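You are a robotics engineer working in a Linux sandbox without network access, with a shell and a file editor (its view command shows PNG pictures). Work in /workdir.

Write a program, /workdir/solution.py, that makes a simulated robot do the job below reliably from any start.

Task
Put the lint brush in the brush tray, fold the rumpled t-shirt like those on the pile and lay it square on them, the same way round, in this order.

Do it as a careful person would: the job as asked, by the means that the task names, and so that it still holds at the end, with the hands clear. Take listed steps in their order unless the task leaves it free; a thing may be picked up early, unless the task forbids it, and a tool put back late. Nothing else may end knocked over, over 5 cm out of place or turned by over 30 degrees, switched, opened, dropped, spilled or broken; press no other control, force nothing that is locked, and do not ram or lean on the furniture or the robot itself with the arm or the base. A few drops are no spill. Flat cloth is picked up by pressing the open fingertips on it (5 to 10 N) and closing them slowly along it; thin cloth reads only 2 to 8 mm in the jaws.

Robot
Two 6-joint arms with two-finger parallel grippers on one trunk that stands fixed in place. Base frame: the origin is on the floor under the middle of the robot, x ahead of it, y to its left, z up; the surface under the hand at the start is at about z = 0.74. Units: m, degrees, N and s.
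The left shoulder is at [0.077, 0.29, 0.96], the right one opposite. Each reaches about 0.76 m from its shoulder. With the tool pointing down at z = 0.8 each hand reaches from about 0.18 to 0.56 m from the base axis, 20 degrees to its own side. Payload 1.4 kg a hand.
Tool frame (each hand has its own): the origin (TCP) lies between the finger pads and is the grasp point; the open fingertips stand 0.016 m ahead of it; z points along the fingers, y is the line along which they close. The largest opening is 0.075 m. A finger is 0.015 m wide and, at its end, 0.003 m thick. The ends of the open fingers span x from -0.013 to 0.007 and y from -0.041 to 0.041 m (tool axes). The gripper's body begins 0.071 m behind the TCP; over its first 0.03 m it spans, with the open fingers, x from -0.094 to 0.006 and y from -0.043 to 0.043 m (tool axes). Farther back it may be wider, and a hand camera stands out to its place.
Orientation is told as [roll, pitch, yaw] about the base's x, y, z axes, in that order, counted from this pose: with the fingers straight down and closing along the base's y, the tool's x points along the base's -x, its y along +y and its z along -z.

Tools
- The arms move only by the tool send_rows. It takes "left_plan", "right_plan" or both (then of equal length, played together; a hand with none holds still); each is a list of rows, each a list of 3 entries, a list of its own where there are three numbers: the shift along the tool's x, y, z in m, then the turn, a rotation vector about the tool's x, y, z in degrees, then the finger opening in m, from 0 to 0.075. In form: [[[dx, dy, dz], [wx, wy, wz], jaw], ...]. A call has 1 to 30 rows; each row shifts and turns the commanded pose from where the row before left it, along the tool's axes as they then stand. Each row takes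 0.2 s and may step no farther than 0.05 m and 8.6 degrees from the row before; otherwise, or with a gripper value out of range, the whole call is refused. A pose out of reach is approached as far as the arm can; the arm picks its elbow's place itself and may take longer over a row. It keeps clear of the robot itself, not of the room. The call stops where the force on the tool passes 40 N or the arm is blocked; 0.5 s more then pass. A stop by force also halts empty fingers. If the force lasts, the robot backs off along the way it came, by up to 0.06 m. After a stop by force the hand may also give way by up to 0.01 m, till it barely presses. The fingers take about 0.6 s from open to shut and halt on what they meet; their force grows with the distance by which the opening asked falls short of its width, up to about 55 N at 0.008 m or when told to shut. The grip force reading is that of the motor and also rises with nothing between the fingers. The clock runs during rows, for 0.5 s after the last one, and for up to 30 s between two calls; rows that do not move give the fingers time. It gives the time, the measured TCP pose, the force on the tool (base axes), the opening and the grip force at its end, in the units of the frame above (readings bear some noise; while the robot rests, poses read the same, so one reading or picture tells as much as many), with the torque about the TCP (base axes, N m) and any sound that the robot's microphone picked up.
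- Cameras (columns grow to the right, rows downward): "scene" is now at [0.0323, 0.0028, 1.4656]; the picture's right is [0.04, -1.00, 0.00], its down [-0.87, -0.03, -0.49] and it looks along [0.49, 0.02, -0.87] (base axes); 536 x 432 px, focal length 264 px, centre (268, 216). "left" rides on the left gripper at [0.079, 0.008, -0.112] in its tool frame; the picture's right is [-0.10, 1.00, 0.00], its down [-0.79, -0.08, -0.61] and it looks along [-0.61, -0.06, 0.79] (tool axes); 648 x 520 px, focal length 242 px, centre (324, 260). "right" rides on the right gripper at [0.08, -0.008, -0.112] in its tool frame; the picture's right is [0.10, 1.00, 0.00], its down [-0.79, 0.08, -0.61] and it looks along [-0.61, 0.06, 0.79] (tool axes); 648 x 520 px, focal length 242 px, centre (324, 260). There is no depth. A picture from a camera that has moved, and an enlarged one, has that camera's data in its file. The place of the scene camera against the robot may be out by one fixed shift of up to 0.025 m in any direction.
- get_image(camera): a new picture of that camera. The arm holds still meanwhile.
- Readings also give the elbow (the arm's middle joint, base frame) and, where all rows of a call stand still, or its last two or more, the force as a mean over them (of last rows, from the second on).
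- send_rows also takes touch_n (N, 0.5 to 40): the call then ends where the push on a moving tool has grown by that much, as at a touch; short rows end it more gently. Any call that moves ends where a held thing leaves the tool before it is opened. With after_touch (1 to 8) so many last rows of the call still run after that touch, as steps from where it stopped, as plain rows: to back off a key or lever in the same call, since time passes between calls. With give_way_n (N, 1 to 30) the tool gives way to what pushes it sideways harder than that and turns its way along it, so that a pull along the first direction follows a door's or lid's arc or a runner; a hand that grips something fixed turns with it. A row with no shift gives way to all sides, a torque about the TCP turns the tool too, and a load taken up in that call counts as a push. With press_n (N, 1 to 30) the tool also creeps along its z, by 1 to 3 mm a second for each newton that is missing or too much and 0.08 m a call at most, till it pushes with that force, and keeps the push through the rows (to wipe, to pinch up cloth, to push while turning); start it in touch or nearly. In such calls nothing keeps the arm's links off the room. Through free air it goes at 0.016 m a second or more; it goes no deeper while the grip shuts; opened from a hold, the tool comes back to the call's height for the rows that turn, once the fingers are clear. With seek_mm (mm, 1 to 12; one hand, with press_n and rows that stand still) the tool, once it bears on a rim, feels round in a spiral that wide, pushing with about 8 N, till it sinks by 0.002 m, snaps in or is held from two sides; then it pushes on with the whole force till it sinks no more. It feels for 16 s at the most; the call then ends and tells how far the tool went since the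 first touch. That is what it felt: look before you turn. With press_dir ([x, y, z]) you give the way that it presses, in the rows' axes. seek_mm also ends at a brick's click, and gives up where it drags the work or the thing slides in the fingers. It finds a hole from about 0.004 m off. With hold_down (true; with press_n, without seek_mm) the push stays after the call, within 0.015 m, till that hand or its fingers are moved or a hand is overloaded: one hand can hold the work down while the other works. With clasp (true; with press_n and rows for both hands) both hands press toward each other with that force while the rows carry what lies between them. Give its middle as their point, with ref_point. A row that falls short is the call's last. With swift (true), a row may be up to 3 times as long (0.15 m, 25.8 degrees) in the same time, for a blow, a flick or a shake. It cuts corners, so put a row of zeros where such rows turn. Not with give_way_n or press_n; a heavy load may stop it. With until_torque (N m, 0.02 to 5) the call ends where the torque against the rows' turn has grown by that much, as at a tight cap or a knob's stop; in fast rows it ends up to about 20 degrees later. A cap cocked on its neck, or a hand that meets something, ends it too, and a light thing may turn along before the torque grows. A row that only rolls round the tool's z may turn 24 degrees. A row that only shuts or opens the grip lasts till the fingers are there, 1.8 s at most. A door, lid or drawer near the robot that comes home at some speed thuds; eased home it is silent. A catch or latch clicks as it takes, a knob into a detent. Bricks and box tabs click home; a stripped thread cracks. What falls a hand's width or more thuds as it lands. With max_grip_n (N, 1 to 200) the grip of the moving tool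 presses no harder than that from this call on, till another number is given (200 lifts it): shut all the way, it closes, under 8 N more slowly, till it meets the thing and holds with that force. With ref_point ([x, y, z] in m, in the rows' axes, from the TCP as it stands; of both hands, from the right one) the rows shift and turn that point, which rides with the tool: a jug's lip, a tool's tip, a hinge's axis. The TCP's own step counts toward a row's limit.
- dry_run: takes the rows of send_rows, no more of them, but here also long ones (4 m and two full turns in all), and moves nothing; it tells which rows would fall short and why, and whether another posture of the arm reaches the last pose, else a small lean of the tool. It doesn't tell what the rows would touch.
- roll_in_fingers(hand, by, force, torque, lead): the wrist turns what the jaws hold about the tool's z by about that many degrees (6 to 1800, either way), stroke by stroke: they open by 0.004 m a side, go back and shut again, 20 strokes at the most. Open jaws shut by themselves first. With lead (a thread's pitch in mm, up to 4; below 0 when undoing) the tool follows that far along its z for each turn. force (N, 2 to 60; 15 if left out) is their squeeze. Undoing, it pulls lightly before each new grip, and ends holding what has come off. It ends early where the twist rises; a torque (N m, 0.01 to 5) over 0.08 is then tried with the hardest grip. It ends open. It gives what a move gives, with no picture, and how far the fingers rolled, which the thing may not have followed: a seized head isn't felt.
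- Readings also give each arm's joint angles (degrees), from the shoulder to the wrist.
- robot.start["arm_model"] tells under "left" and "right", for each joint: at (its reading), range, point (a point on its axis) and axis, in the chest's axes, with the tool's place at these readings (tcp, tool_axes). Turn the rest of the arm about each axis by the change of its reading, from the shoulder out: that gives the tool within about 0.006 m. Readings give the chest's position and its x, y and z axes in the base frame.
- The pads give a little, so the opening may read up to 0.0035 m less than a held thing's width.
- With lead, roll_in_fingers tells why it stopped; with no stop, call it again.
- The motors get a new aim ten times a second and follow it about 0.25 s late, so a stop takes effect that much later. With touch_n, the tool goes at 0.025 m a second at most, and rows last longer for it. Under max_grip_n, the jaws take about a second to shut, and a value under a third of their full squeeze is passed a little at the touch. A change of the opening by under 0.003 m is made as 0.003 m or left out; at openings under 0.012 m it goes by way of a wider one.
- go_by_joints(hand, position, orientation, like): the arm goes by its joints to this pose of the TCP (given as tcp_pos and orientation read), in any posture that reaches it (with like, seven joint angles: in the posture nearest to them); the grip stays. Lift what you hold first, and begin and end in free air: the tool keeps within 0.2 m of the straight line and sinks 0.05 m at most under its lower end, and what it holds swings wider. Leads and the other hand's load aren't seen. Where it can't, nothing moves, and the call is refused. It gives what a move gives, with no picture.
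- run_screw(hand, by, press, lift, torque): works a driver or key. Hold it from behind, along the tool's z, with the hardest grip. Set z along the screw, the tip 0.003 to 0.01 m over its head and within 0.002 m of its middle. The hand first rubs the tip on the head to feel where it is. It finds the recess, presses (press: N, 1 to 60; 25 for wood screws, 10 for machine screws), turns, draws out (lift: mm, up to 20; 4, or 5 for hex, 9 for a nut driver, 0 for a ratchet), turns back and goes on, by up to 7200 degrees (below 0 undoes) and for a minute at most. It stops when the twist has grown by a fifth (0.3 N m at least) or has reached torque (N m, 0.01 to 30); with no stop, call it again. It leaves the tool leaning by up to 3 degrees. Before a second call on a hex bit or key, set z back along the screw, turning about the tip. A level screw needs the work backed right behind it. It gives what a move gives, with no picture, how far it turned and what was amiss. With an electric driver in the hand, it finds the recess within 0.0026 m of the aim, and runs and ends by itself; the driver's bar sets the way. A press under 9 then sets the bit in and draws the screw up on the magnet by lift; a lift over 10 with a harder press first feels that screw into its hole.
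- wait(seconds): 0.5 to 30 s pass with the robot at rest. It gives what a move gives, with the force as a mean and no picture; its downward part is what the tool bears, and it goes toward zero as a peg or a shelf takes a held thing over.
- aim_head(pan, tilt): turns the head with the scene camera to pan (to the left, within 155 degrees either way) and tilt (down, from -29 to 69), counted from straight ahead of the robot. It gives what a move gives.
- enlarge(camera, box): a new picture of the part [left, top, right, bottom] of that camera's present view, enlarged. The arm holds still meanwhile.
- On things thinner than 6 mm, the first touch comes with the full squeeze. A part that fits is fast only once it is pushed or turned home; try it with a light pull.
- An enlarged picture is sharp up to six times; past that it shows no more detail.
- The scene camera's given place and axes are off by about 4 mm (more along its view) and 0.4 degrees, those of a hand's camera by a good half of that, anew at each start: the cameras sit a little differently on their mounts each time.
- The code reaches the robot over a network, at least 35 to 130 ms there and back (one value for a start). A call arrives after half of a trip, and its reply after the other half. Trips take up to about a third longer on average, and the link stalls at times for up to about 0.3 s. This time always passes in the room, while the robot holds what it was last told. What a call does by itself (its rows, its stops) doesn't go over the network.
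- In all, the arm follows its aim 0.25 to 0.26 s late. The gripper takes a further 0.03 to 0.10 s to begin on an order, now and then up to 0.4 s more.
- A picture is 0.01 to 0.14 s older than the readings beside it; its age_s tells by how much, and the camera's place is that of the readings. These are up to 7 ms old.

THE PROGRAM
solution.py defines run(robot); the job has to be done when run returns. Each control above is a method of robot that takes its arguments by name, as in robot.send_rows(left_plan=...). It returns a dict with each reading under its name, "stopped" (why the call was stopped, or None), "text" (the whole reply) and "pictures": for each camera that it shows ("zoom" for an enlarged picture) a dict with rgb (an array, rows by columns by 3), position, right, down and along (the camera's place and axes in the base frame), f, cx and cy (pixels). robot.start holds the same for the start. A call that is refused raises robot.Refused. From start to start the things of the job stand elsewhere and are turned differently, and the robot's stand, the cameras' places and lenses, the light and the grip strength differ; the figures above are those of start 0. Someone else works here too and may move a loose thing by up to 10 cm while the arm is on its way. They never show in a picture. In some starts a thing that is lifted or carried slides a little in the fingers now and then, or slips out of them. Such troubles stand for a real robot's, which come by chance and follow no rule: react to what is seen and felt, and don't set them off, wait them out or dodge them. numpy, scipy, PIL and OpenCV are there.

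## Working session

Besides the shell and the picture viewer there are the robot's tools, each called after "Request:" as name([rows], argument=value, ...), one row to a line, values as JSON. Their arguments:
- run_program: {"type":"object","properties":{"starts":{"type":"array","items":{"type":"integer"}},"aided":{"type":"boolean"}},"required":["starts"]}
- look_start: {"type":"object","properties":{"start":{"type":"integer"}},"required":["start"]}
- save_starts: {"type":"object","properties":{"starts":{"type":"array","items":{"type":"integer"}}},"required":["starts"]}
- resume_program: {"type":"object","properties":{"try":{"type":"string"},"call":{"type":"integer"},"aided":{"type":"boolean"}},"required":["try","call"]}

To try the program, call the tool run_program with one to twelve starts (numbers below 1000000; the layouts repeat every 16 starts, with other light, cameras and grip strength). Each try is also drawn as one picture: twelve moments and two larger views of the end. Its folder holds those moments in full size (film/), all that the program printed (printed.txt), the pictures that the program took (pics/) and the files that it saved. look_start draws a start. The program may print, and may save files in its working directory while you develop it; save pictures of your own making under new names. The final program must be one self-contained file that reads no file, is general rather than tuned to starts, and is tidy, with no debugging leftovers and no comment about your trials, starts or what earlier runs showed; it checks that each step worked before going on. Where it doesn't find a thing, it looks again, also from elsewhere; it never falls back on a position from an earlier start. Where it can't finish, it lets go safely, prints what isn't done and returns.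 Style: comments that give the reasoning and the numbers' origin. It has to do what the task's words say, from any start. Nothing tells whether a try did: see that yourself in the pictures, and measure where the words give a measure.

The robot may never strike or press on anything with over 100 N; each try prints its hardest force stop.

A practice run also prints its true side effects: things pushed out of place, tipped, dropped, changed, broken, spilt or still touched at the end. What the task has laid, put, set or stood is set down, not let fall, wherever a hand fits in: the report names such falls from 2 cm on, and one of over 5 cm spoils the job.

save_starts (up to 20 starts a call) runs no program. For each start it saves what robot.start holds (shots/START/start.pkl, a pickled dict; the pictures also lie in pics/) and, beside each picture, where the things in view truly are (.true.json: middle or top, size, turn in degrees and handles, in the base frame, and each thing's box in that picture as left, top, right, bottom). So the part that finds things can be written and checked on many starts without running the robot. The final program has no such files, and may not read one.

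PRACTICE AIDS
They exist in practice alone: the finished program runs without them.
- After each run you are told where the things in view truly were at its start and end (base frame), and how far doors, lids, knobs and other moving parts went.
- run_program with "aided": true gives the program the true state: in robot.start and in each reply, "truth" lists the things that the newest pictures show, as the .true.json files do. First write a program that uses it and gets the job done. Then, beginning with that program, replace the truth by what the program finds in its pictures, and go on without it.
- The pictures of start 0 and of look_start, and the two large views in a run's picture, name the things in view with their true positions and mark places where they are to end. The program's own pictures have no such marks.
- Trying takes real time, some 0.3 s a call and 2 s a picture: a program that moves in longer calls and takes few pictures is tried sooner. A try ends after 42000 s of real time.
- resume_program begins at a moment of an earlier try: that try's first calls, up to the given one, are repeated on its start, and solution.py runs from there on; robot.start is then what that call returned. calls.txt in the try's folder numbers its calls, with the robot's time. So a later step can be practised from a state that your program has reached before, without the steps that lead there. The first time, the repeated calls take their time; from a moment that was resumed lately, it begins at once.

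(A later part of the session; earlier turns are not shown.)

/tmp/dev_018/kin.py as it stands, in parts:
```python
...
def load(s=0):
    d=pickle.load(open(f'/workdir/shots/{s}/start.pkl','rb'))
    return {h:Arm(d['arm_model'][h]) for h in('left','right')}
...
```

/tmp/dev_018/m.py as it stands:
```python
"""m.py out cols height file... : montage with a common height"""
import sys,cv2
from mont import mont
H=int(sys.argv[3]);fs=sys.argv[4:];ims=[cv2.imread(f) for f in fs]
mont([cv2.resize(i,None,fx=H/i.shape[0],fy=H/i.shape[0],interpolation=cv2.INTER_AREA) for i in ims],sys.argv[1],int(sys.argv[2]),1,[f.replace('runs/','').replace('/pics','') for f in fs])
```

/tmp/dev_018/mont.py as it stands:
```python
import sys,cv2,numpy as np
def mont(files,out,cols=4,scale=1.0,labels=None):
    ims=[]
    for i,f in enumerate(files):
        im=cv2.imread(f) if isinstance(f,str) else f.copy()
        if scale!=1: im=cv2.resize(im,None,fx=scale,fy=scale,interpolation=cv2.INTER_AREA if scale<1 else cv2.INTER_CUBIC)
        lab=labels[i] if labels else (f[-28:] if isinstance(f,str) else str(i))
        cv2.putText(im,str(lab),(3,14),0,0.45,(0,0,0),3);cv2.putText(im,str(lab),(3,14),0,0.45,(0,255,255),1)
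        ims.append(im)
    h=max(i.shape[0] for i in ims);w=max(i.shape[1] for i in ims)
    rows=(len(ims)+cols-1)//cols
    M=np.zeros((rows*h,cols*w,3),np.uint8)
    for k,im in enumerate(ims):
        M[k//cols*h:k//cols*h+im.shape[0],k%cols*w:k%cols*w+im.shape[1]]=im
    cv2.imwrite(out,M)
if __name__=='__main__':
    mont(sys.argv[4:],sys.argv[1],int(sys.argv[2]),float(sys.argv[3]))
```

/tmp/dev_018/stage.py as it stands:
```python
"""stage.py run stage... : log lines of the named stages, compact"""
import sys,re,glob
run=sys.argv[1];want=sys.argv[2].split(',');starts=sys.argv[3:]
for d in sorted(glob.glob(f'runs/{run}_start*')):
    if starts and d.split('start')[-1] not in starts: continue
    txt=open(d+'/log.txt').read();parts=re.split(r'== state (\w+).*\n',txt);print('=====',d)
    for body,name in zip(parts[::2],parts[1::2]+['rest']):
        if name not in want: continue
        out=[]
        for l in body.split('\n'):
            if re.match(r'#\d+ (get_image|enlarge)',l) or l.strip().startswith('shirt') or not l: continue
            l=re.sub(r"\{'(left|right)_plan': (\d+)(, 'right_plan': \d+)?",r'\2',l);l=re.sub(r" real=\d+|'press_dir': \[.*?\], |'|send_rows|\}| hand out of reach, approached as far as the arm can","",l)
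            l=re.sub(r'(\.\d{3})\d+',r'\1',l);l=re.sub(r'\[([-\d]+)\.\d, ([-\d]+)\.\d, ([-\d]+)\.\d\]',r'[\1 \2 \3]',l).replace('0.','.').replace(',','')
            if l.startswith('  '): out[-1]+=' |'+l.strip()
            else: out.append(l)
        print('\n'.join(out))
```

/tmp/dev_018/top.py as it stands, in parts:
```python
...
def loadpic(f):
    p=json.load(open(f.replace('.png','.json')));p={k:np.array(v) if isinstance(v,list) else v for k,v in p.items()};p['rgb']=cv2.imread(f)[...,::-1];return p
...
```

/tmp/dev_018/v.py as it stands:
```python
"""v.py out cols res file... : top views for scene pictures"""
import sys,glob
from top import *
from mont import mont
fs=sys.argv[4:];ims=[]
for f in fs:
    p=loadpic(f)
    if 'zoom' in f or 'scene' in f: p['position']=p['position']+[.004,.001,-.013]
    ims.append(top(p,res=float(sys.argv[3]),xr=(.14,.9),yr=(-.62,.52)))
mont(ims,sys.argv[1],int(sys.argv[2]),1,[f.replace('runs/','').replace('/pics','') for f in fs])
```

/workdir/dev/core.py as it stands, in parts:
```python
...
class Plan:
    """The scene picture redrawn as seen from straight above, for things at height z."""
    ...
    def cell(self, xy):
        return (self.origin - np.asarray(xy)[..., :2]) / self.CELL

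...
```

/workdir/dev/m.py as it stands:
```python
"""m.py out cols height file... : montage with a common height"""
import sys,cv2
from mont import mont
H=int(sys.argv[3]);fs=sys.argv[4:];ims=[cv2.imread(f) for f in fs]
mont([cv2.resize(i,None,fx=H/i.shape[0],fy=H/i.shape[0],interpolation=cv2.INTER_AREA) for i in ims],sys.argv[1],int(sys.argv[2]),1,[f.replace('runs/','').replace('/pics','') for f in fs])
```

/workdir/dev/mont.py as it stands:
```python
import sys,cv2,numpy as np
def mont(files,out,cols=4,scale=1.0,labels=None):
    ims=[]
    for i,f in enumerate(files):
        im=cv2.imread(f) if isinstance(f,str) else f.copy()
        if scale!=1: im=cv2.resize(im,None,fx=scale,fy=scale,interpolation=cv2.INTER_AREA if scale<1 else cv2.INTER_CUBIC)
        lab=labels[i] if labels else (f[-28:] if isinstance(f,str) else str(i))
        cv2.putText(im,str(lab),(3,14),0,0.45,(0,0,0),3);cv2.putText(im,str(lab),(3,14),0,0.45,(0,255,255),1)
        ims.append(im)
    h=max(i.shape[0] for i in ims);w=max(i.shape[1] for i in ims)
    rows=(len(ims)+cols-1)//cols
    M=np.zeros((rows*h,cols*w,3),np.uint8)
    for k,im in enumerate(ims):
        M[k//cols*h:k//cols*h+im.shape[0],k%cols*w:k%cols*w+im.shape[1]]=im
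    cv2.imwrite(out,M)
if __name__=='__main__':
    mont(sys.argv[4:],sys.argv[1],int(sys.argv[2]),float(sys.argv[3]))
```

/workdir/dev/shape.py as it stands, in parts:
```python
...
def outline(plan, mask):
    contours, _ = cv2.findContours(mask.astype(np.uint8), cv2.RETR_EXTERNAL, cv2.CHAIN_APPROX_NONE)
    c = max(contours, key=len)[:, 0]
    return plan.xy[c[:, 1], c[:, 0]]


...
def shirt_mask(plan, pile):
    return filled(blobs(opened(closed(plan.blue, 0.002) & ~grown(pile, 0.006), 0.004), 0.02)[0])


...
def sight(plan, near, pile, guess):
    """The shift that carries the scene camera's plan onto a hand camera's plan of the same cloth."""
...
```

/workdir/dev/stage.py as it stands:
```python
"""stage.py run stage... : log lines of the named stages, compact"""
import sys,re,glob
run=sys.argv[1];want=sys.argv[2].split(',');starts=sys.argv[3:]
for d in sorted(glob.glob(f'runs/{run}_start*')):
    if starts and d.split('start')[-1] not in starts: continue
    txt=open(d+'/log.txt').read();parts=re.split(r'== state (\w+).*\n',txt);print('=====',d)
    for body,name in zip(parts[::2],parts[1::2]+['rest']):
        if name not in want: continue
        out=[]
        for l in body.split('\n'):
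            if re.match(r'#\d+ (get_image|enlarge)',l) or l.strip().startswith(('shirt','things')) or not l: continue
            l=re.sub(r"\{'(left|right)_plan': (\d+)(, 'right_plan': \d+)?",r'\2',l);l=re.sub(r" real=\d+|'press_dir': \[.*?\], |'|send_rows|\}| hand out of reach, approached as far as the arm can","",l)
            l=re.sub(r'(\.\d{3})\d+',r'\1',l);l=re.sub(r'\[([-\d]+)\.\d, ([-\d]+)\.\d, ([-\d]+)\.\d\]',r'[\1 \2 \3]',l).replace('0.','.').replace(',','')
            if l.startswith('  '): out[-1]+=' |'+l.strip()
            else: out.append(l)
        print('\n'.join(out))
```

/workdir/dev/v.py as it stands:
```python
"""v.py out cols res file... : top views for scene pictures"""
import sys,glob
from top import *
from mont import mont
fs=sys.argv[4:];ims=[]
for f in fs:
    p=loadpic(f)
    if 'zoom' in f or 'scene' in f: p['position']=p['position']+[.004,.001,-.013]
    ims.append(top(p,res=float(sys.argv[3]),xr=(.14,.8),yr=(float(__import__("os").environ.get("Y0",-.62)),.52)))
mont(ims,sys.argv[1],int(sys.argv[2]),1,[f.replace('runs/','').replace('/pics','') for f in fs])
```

```bash
cd /workdir; python3 dev/stage.py 023 packet,rest | cut -c1-330; ls runs/023_start4/pics | grep png | tr '\n' ' '; cd runs/023_start4/pics; cd /workdir; python3 dev/m.py view/a.png 3 480 $(ls runs/023_start4/pics/*.png | head -9)
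```

```text
===== runs/023_start4
strip 91.8 88.5 .29 {left: (array([ .255 -.228]) array([.234 .440])) right: (array([ .477 -.226]) array([.496 .446 ])) [ .238 -.224]
#2  18 t=204.8 |l [.250 -.210 .827] [0 -19 -73] F [3 -5 2] w .046 g .0
sight left [ .25  -.215] [-.042 -.016] .094
#4  3 t=206.1 !!left: row 3 (row 3: the arm would meet the robots body; short by .01 m and .0 degrees) |l [.219 -.218 .787] [-0 -19 -74] F [-0 1 1] w .046 g .0
#5  1 t=206.8 !!left: row 1 (row 1: the arm would meet the robots body; short by .009 m and .0 degrees) |l [.219 -.218 .787] [-0 -18 -74] F [0 -0 1] w .046 g .0
#6  2 t=207.9 |l [.219 -.218 .764] [-0 -19 -74] F [2 -6 1] w .046 g .1
#7  10 press_n: 6 max_grip_n: 35 t=212.1 |l [.227 -.221 .762] [1 -20 -74] F [-0 6 8] w .003 g 3.8
#8  2 t=213.0 |l [.220 -.205 .780] [1 -15 -74] F [0 0 -4] w .002 g 3.9
#9  3 t=214.2 |l [.219 -.206 .787] [-12 -37 -69] F [3 -7 -3] w .002 g 3.6
#10  18 t=218.4 |r [.505 -.194 .818] [-0 0 5] F [-9 -1 0] w .043 g .0
sight right [ .478 -.217] [-.01   .019] .05
#12  2 t=219.4 |r [.470 -.199 .768] [-0 0 5] F [10 2 -2] w .043 g .1
#13  1 t=22.2 |r [.469 -.198 .775] [-0 0 5] F [10 1 -1] w .043 g .0
#14  2 t=221.1 |r [.474 -.197 .766] [-0 -1 5] F [0 0 3] w .043 g .0
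#15  10 press_n: 6 max_grip_n: 35 t=225.0 |r [.472 -.193 .757] [0 -0 5] F [-4 -1 8] w .001 g 3.5
#16  2 t=226.1 |r [.463 -.195 .795] [0 1 5] F [7 2 -2] w .001 g 3.1
#17  12 t=229.0 |l [.240 -.202 1.129] [-50 -29 -17] F [1 -2 -1] w .002 g 3.6 |r [.482 -.222 1.118] [21 -43 14] F [-4 1 -6] w .001 g 29.3
#19  21 t=233.8 |l [.243 .049 .863] [5 3 54] F [0 -1 2] w .002 g 31.5 |r [.487 .044 .843] [27 -11 13] F [-8 -3 -0] w .001 g 29.2
hem .112 {left: np.float64(.200) right: np.float64(.244)
#23  11 t=236.8 |l [.247 .198 .801] [5 2 60] F [1 -0 2] w .002 g 31.0 |r [.484 .232 .779] [49 -33 5] F [-3 -2 3] w .001 g 29.0
#24  8 t=239.2 |l [.225 .215 .886] [7 3 61] F [-0 -1 -2] w .024 g .0 |r [.469 .213 .846] [49 -32 4] F [8 7 -2] w .024 g .1
#25  20 t=243.8 |l [.193 .329 1.048] [1 -15 0] F [2 -2 4] w .074 g .0 |r [.179 -.482 1.006] [-0 -10 -50] F [2 -1 2] w .075 g .0
packet 89.9 .33 [.245 .241] .372 {left: (array([.187 .192]) -9.107 .05 22) right: (array([.510 .162  ]) 89.892 .05 8)
#27  30 t=25.7 |l [.218 .212 .826] [-0 -54 -89] F [-0 -0 3] w .049 g .1 |r [.541 .172 .813] [-14 -61 101] F [3 2 0] w .050 g .1
sight left [.188 .192] [-.006  .03 ] .126
sight right [.51  .163] [-.002  .033] .044
#30  2 t=251.8 |l [.220 .228 .776] [0 -55 -90] F [1 -2 4] w .049 g .0 |r [.518 .163 .784] [-20 -62 107] F [5 3 3] w .050 g .1
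#31  1 t=252.6 |r [.515 .162 .788] [-26 -63 112] F [8 4 2] w .050 g .0
#32  1 t=253.4 |r [.514 .161 .789] [-31 -62 116] F [11 7 2] w .050 g .0
#33  2 t=254.4 |l [.222 .220 .764] [1 -59 -89] F [-2 2 20] w .049 g .1 |r [.516 .162 .786] [-31 -62 115] F [-6 -7 14] w .050 g .0
#34  10 press_n: 6 max_grip_n: 35 t=259.0 |l [.224 .221 .764] [1 -59 -89] F [-1 -0 7] w .003 g 3.5 |r [.517 .162 .786] [-31 -62 115] F [-1 -2 11] w .0 g .1
#35  2 t=26.0 |l [.217 .226 .823] [0 -56 -89] F [0 4 -3] w .003 g 28.7 |r [.485 .147 .783] [-12 -60 100] F [6 5 -4] w .0 g .1
#36  2 t=261.5 |r [.537 .173 .817] [-14 -61 101] F [-15 -9 3] w .049 g .1
sight right [.51  .163] [-.002  .037] .048
#38  2 t=262.5 |r [.538 .151 .779] [-13 -61 101] F [9 7 0] w .049 g .1
#39  1 t=263.2 |r [.538 .151 .778] [-13 -61 101] F [5 3 3] w .049 g .0
#40  1 t=264.1 |r [.538 .151 .778] [-13 -61 101] F [4 3 2] w .049 g .1
#41  2 t=265.0 |r [.542 .151 .776] [-13 -61 99] F [-10 -6 11] w .049 g .1
#42  10 press_n: 8 max_grip_n: 35 t=268.2 |r [.544 .151 .777] [-12 -62 98] F [-3 -3 11] w .0 g 31.9
#43  2 t=269.1 |r [.533 .144 .789] [-9 -60 97] F [10 6 -4] w .0 g 3.9
#44  2 t=27.3 |r [.541 .171 .825] [-15 -62 103] F [-14 -11 2] w .050 g .0
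sight right [.51  .163] [-.004  .033] .047
#46  2 t=271.3 |r [.535 .156 .780] [-14 -61 102] F [10 8 1] w .050 g .0
#47  1 t=272.1 |r [.536 .156 .779] [-14 -61 102] F [0 3 5] w .050 g .0
#48  1 t=272.8 |r [.535 .155 .780] [-14 -62 102] F [5 7 5] w .050 g .1
#49  2 t=273.9 |r [.539 .155 .780] [-13 -63 100] F [-6 -1 11] w .050 g .0
#50  10 press_n: 10 max_grip_n: 35 t=277.2 |r [.540 .155 .779] [-12 -63 98] F [-11 -5 13] w .0 g 39.2
#51  2 t=278.4 |r [.534 .140 .785] [-10 -61 98] F [12 8 -4] w .0 g 38.6
133_zoom.png 135_left.png 144_right.png 152_scene.png 154_left.png 155_right.png 156_scene.png 160_zoom.png 163_left.png 164_right.png 172_right.png 181_right.png 
```

View /workdir/view/a.png

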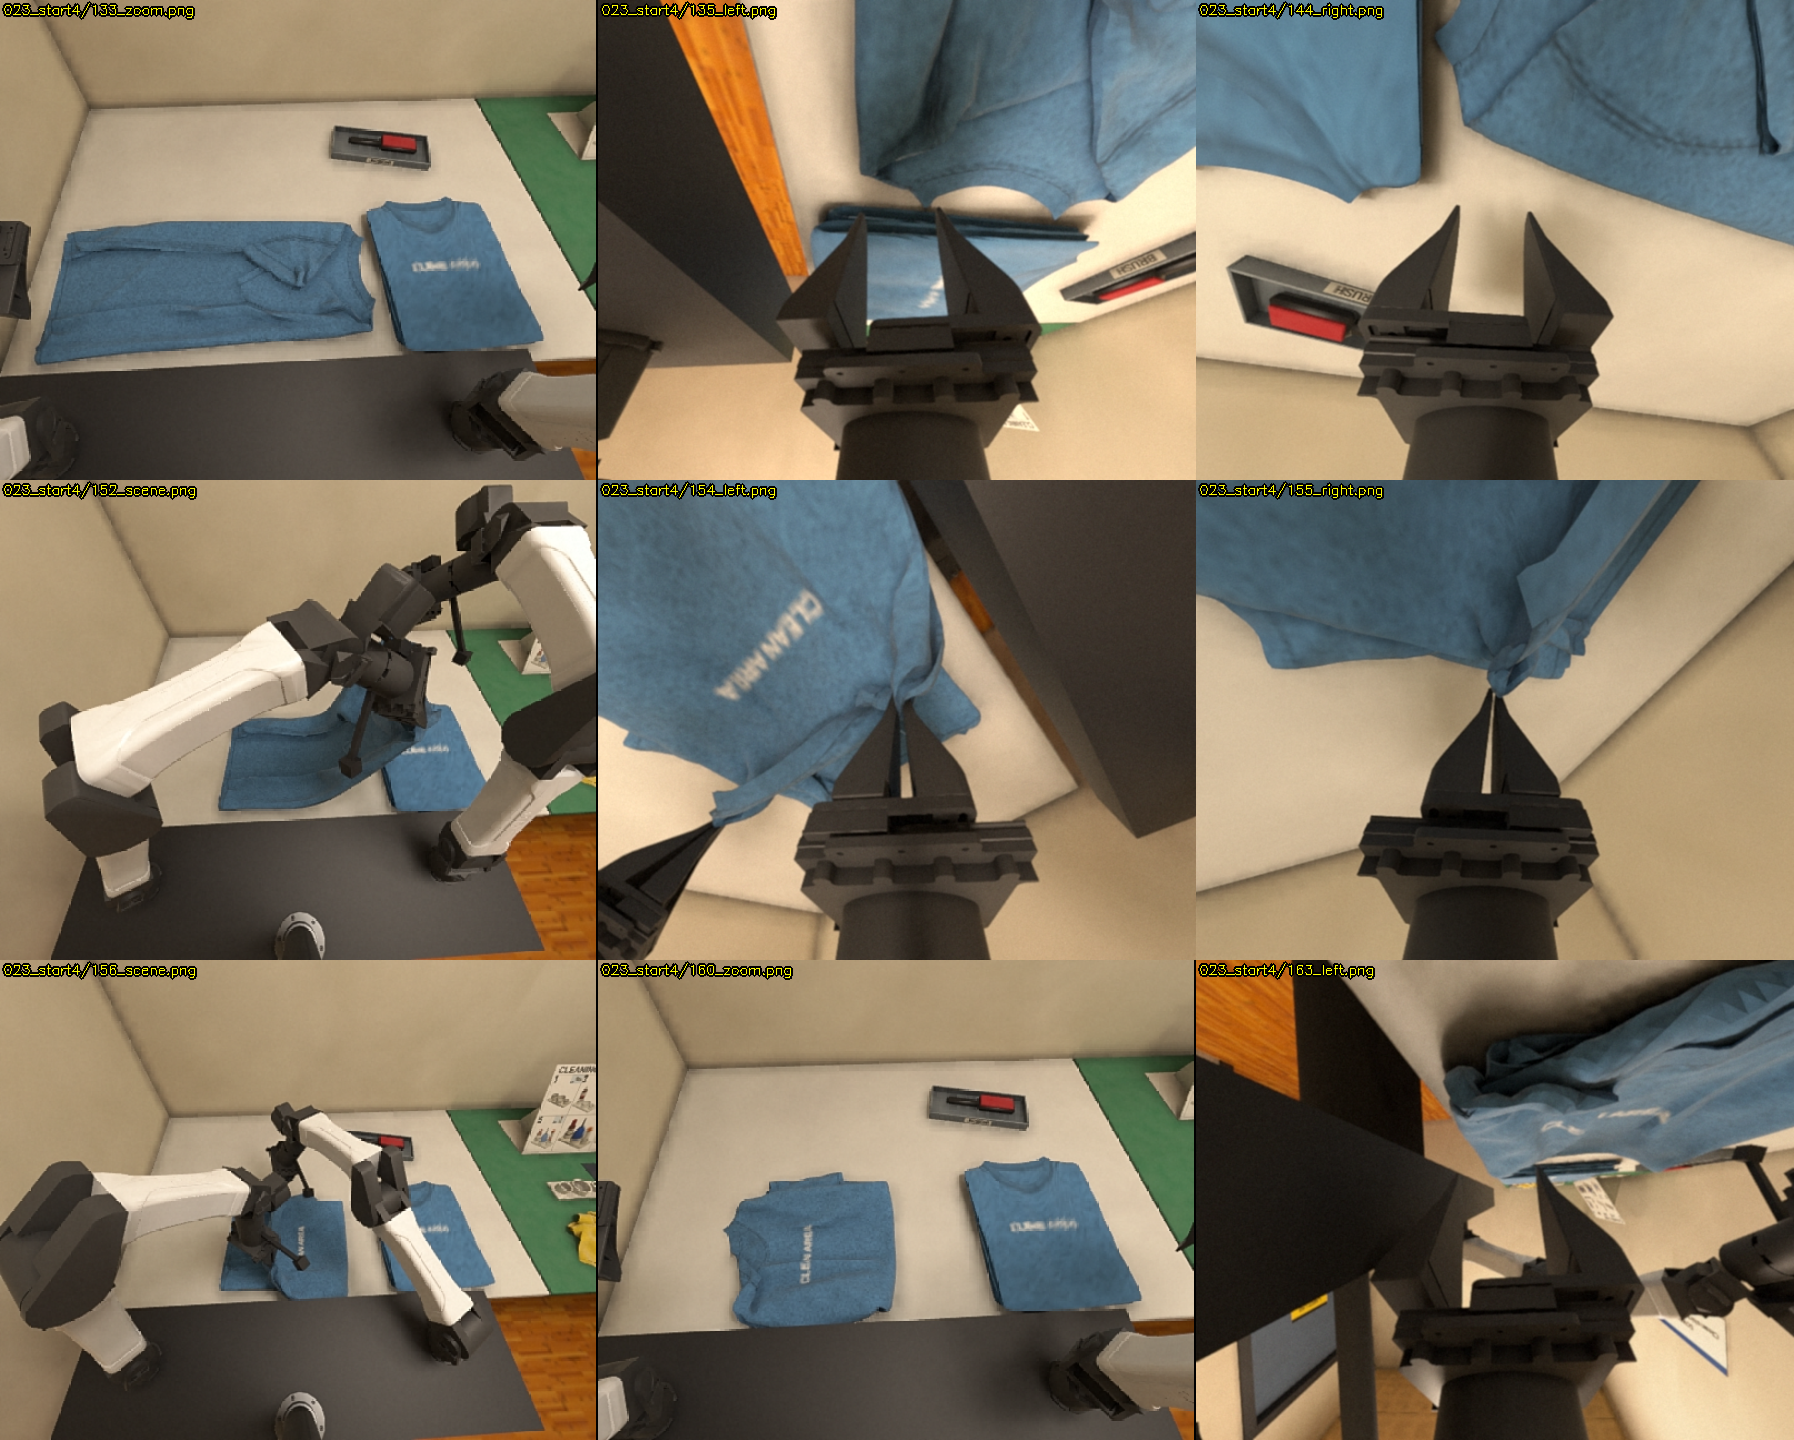

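```bash
cd /workdir && Y0=-.62 python3 dev/v.py view/a.png 1 0.001 runs/023_start4/pics/133_zoom.png runs/023_start4/pics/160_zoom.png; ls runs/023_start4/film; cat dev/top.py
```

```text
00_197s.png
01_208s.png
02_208s.png
03_219s.png
04_229s.png
05_234s.png
06_234s.png
07_251s.png
08_264s.png
09_278s.png
10_278s.png
11_278s.png
import sys,json,cv2,numpy as np
def loadpic(f):
    p=json.load(open(f.replace('.png','.json')));p={k:np.array(v) if isinstance(v,list) else v for k,v in p.items()};p['rgb']=cv2.imread(f)[...,::-1];return p
def proj(p,X):
    d=np.asarray(X)-p['position'];z=d@p['along']
    return np.stack([p['cx']+p['f']*(d@p['right'])/z,p['cy']+p['f']*(d@p['down'])/z],-1)
def ray(p,u,v,z=.74):
    d=p['along']+p['right']*(u-p['cx'])/p['f']+p['down']*(v-p['cy'])/p['f']
    return p['position']+d*(z-p['position'][2])/d[2]
def top(p,z=.745,res=.0015,xr=(.1,1.02),yr=(-.7,.6),grid=True,marks=()):
    xs=np.arange(xr[1],xr[0],-res);ys=np.arange(yr[1],yr[0],-res)
    X=np.stack(np.broadcast_arrays(xs[:,None],ys[None],z),-1);uv=proj(p,X).astype(np.float32)
    im=cv2.remap(np.ascontiguousarray(p['rgb'][...,::-1]),uv[...,0]-.5,uv[...,1]-.5,cv2.INTER_CUBIC)
    if grid:
        for x in np.arange(np.ceil(xr[0]*10),xr[1]*10)/10:
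            v=int((xr[1]-x)/res);cv2.putText(im,f'{x:.1f}',(0,v+4),0,.35,(0,0,255),1)
            for y in np.arange(np.ceil(yr[0]*10),yr[1]*10)/10: cv2.circle(im,(int((yr[1]-y)/res),v),1,(0,0,255),-1)
        for y in np.arange(np.ceil(yr[0]*10),yr[1]*10)/10: cv2.putText(im,f'{y:.1f}',(int((yr[1]-y)/res)-10,im.shape[0]-4),0,.35,(0,0,255),1)
    for m in marks: cv2.drawMarker(im,(int((yr[1]-m[1])/res),int((xr[1]-m[0])/res)),(0,255,0),0,8)
    return im
if __name__=='__main__':
    from mont import mont
    mont([top(loadpic(f),res=float(sys.argv[3])) for f in sys.argv[4:]],sys.argv[1],int(sys.argv[2]),1,[f[-30:] for f in sys.argv[4:]])
```

View /workdir/view/a.png

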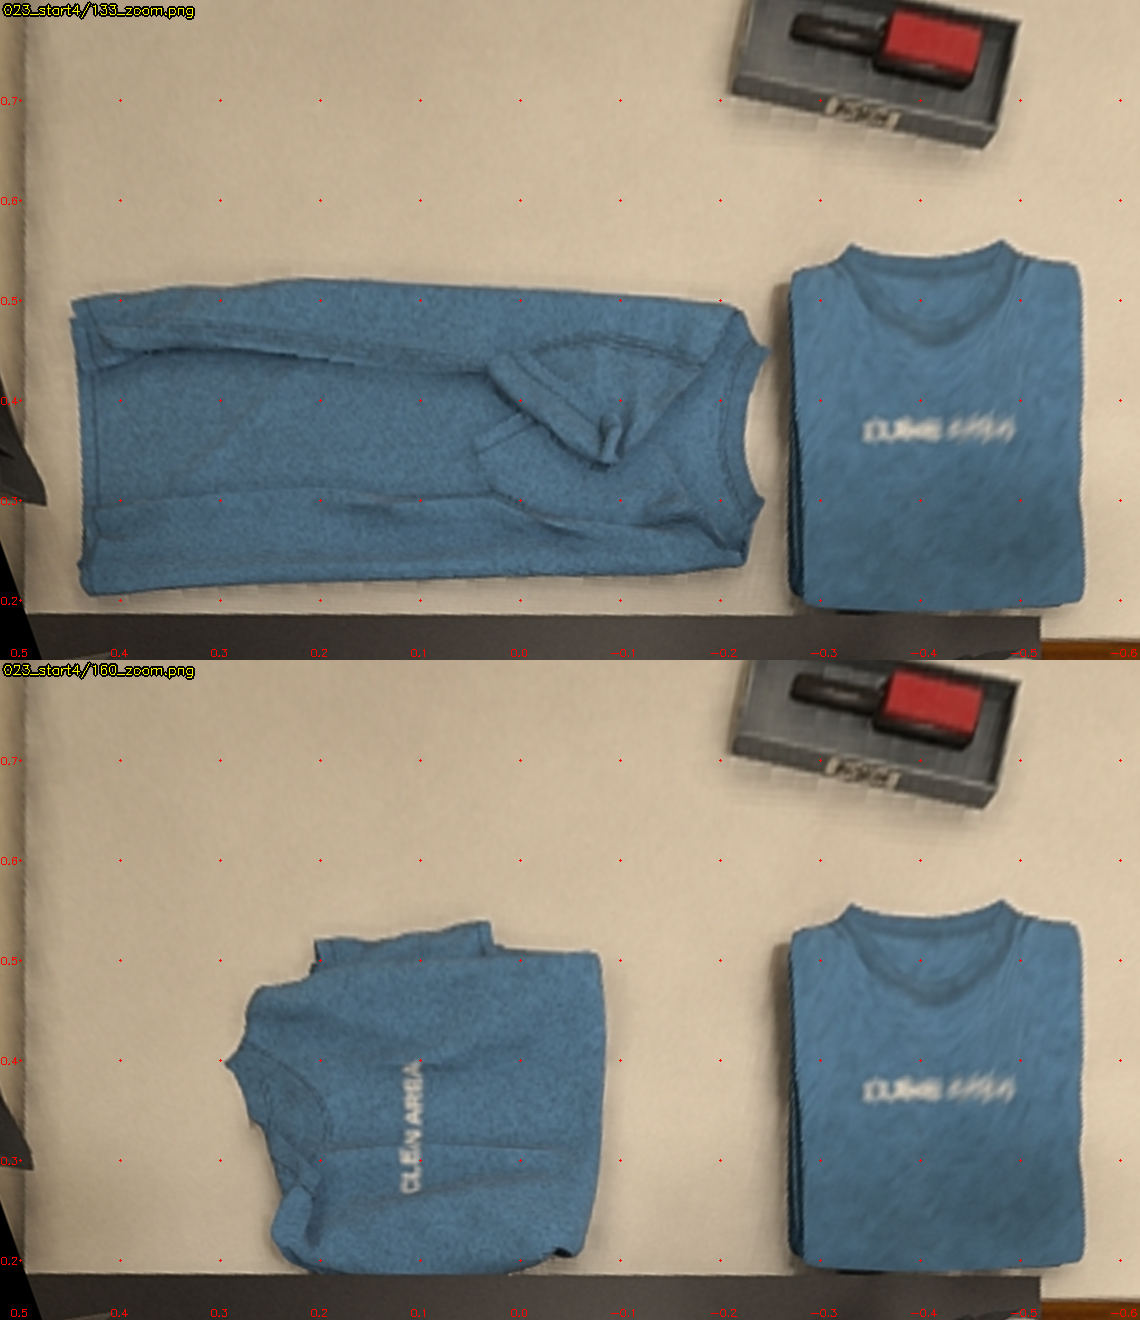

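View /workdir/runs/023_start4/film.png

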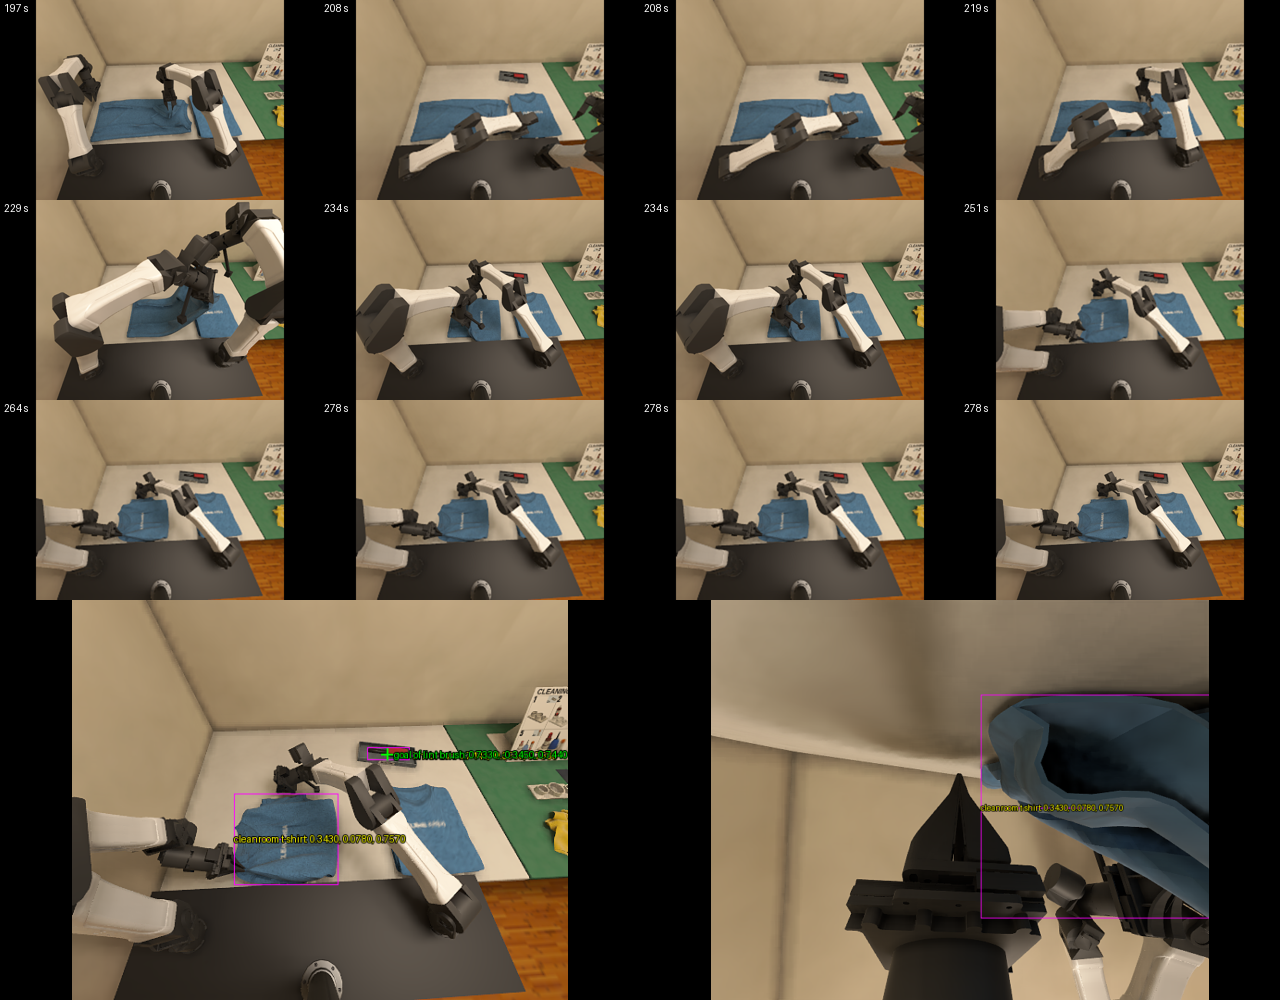

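```bash
cd /workdir && cat > dev/sights.py <<'E'
"""sights.py out cols run:start,... : replay every sight() of the given tries and draw the overlay"""
import sys,re,glob,pickle,os
from top import loadpic
from mont import mont
from shape import *
def cases(d):
    pics={k:sorted(glob.glob(f'{d}/pics/*_{k}.png')) for k in('zoom','left','right')}
    for k in('left','right'): pics[k]=[p for p in pics[k] if not os.path.basename(p).startswith('000')]
    n=dict(zoom=-1,left=-1,right=-1);st=sorted(glob.glob(d+'/state_*.pkl'))
    pile=[p for p in(pickle.load(open(s,'rb'))['pile'] for s in st) if p is not None]
    if not pile: return
    for l in open(d+'/log.txt'):
        if re.match(r'#\d+ enlarge',l): n['zoom']+=1
        m=re.match(r"#\d+ get_image \{'camera': '(left|right)",l)
        if m: n[m[1]]+=1
        if l.startswith('sight'):
            h=l.split()[1];v=[float(x) for x in re.findall(r'-?\d+\.\d*',l)]
            yield h,pics['zoom'][n['zoom']],pics[h][n[h]],np.array(v[:2]),np.array(v[2:4]),v[4],pile[0]
def planof(z):
    p=loadpic(z);return Plan(dict(p,position=p['position']+[.004,.001,-.013]),TABLE+.005,WORK)
def nearof(f,xy,size=.12): return Plan(loadpic(f),TABLE+.005,(xy[0]-size,xy[0]+size,xy[1]-size,xy[1]+size))
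def draw(plan,near,pile,xy,shifts):
    im=cv2.resize(near.rgb[...,::-1],None,fx=2.5,fy=2.5,interpolation=cv2.INTER_CUBIC).copy()
    e=outline(plan,shirt_mask(plan,pile.mask))
    for s,c in zip(shifts,[(0,0,255),(0,255,0)]):
        P=lambda q:np.round((near.cell(q+s)[...,::-1]+.5)*2.5).astype(np.int32)
        cv2.polylines(im,[P(e)],True,c,1);cv2.drawMarker(im,tuple(P(xy).tolist()),c,0,8)
    return im
if __name__=='__main__':
    ims=[];lab=[]
    for a in sys.argv[3:]:
        r,s=a.split(':')
        for h,z,f,xy,old,w,pile in cases(f'runs/{r}_start{s}'):
            if not eval(os.environ.get('IF','1')): continue
            plan,near=planof(z),nearof(f,xy)
            new,wrong=sight(plan,near,pile,np.zeros(2))
            ims.append(draw(plan,near,pile,xy,[old,new]));lab.append(f'{a}{h[0]} {old[0]*1e3:.0f},{old[1]*1e3:.0f} > {new[0]*1e3:.0f},{new[1]*1e3:.0f} {wrong:.3f}')
    mont(ims,sys.argv[1],int(sys.argv[2]),1,lab)
E
ls runs/020_start4/pics | head -8; IF='xy[1]<0' python3 dev/sights.py view/a.png 6 020:0 020:1 020:2 020:4 020:5 021:4 023:4
```

```text
000_left.json
000_left.png
000_right.json
000_right.png
000_scene.json
000_scene.png
002_scene.json
002_scene.png
```

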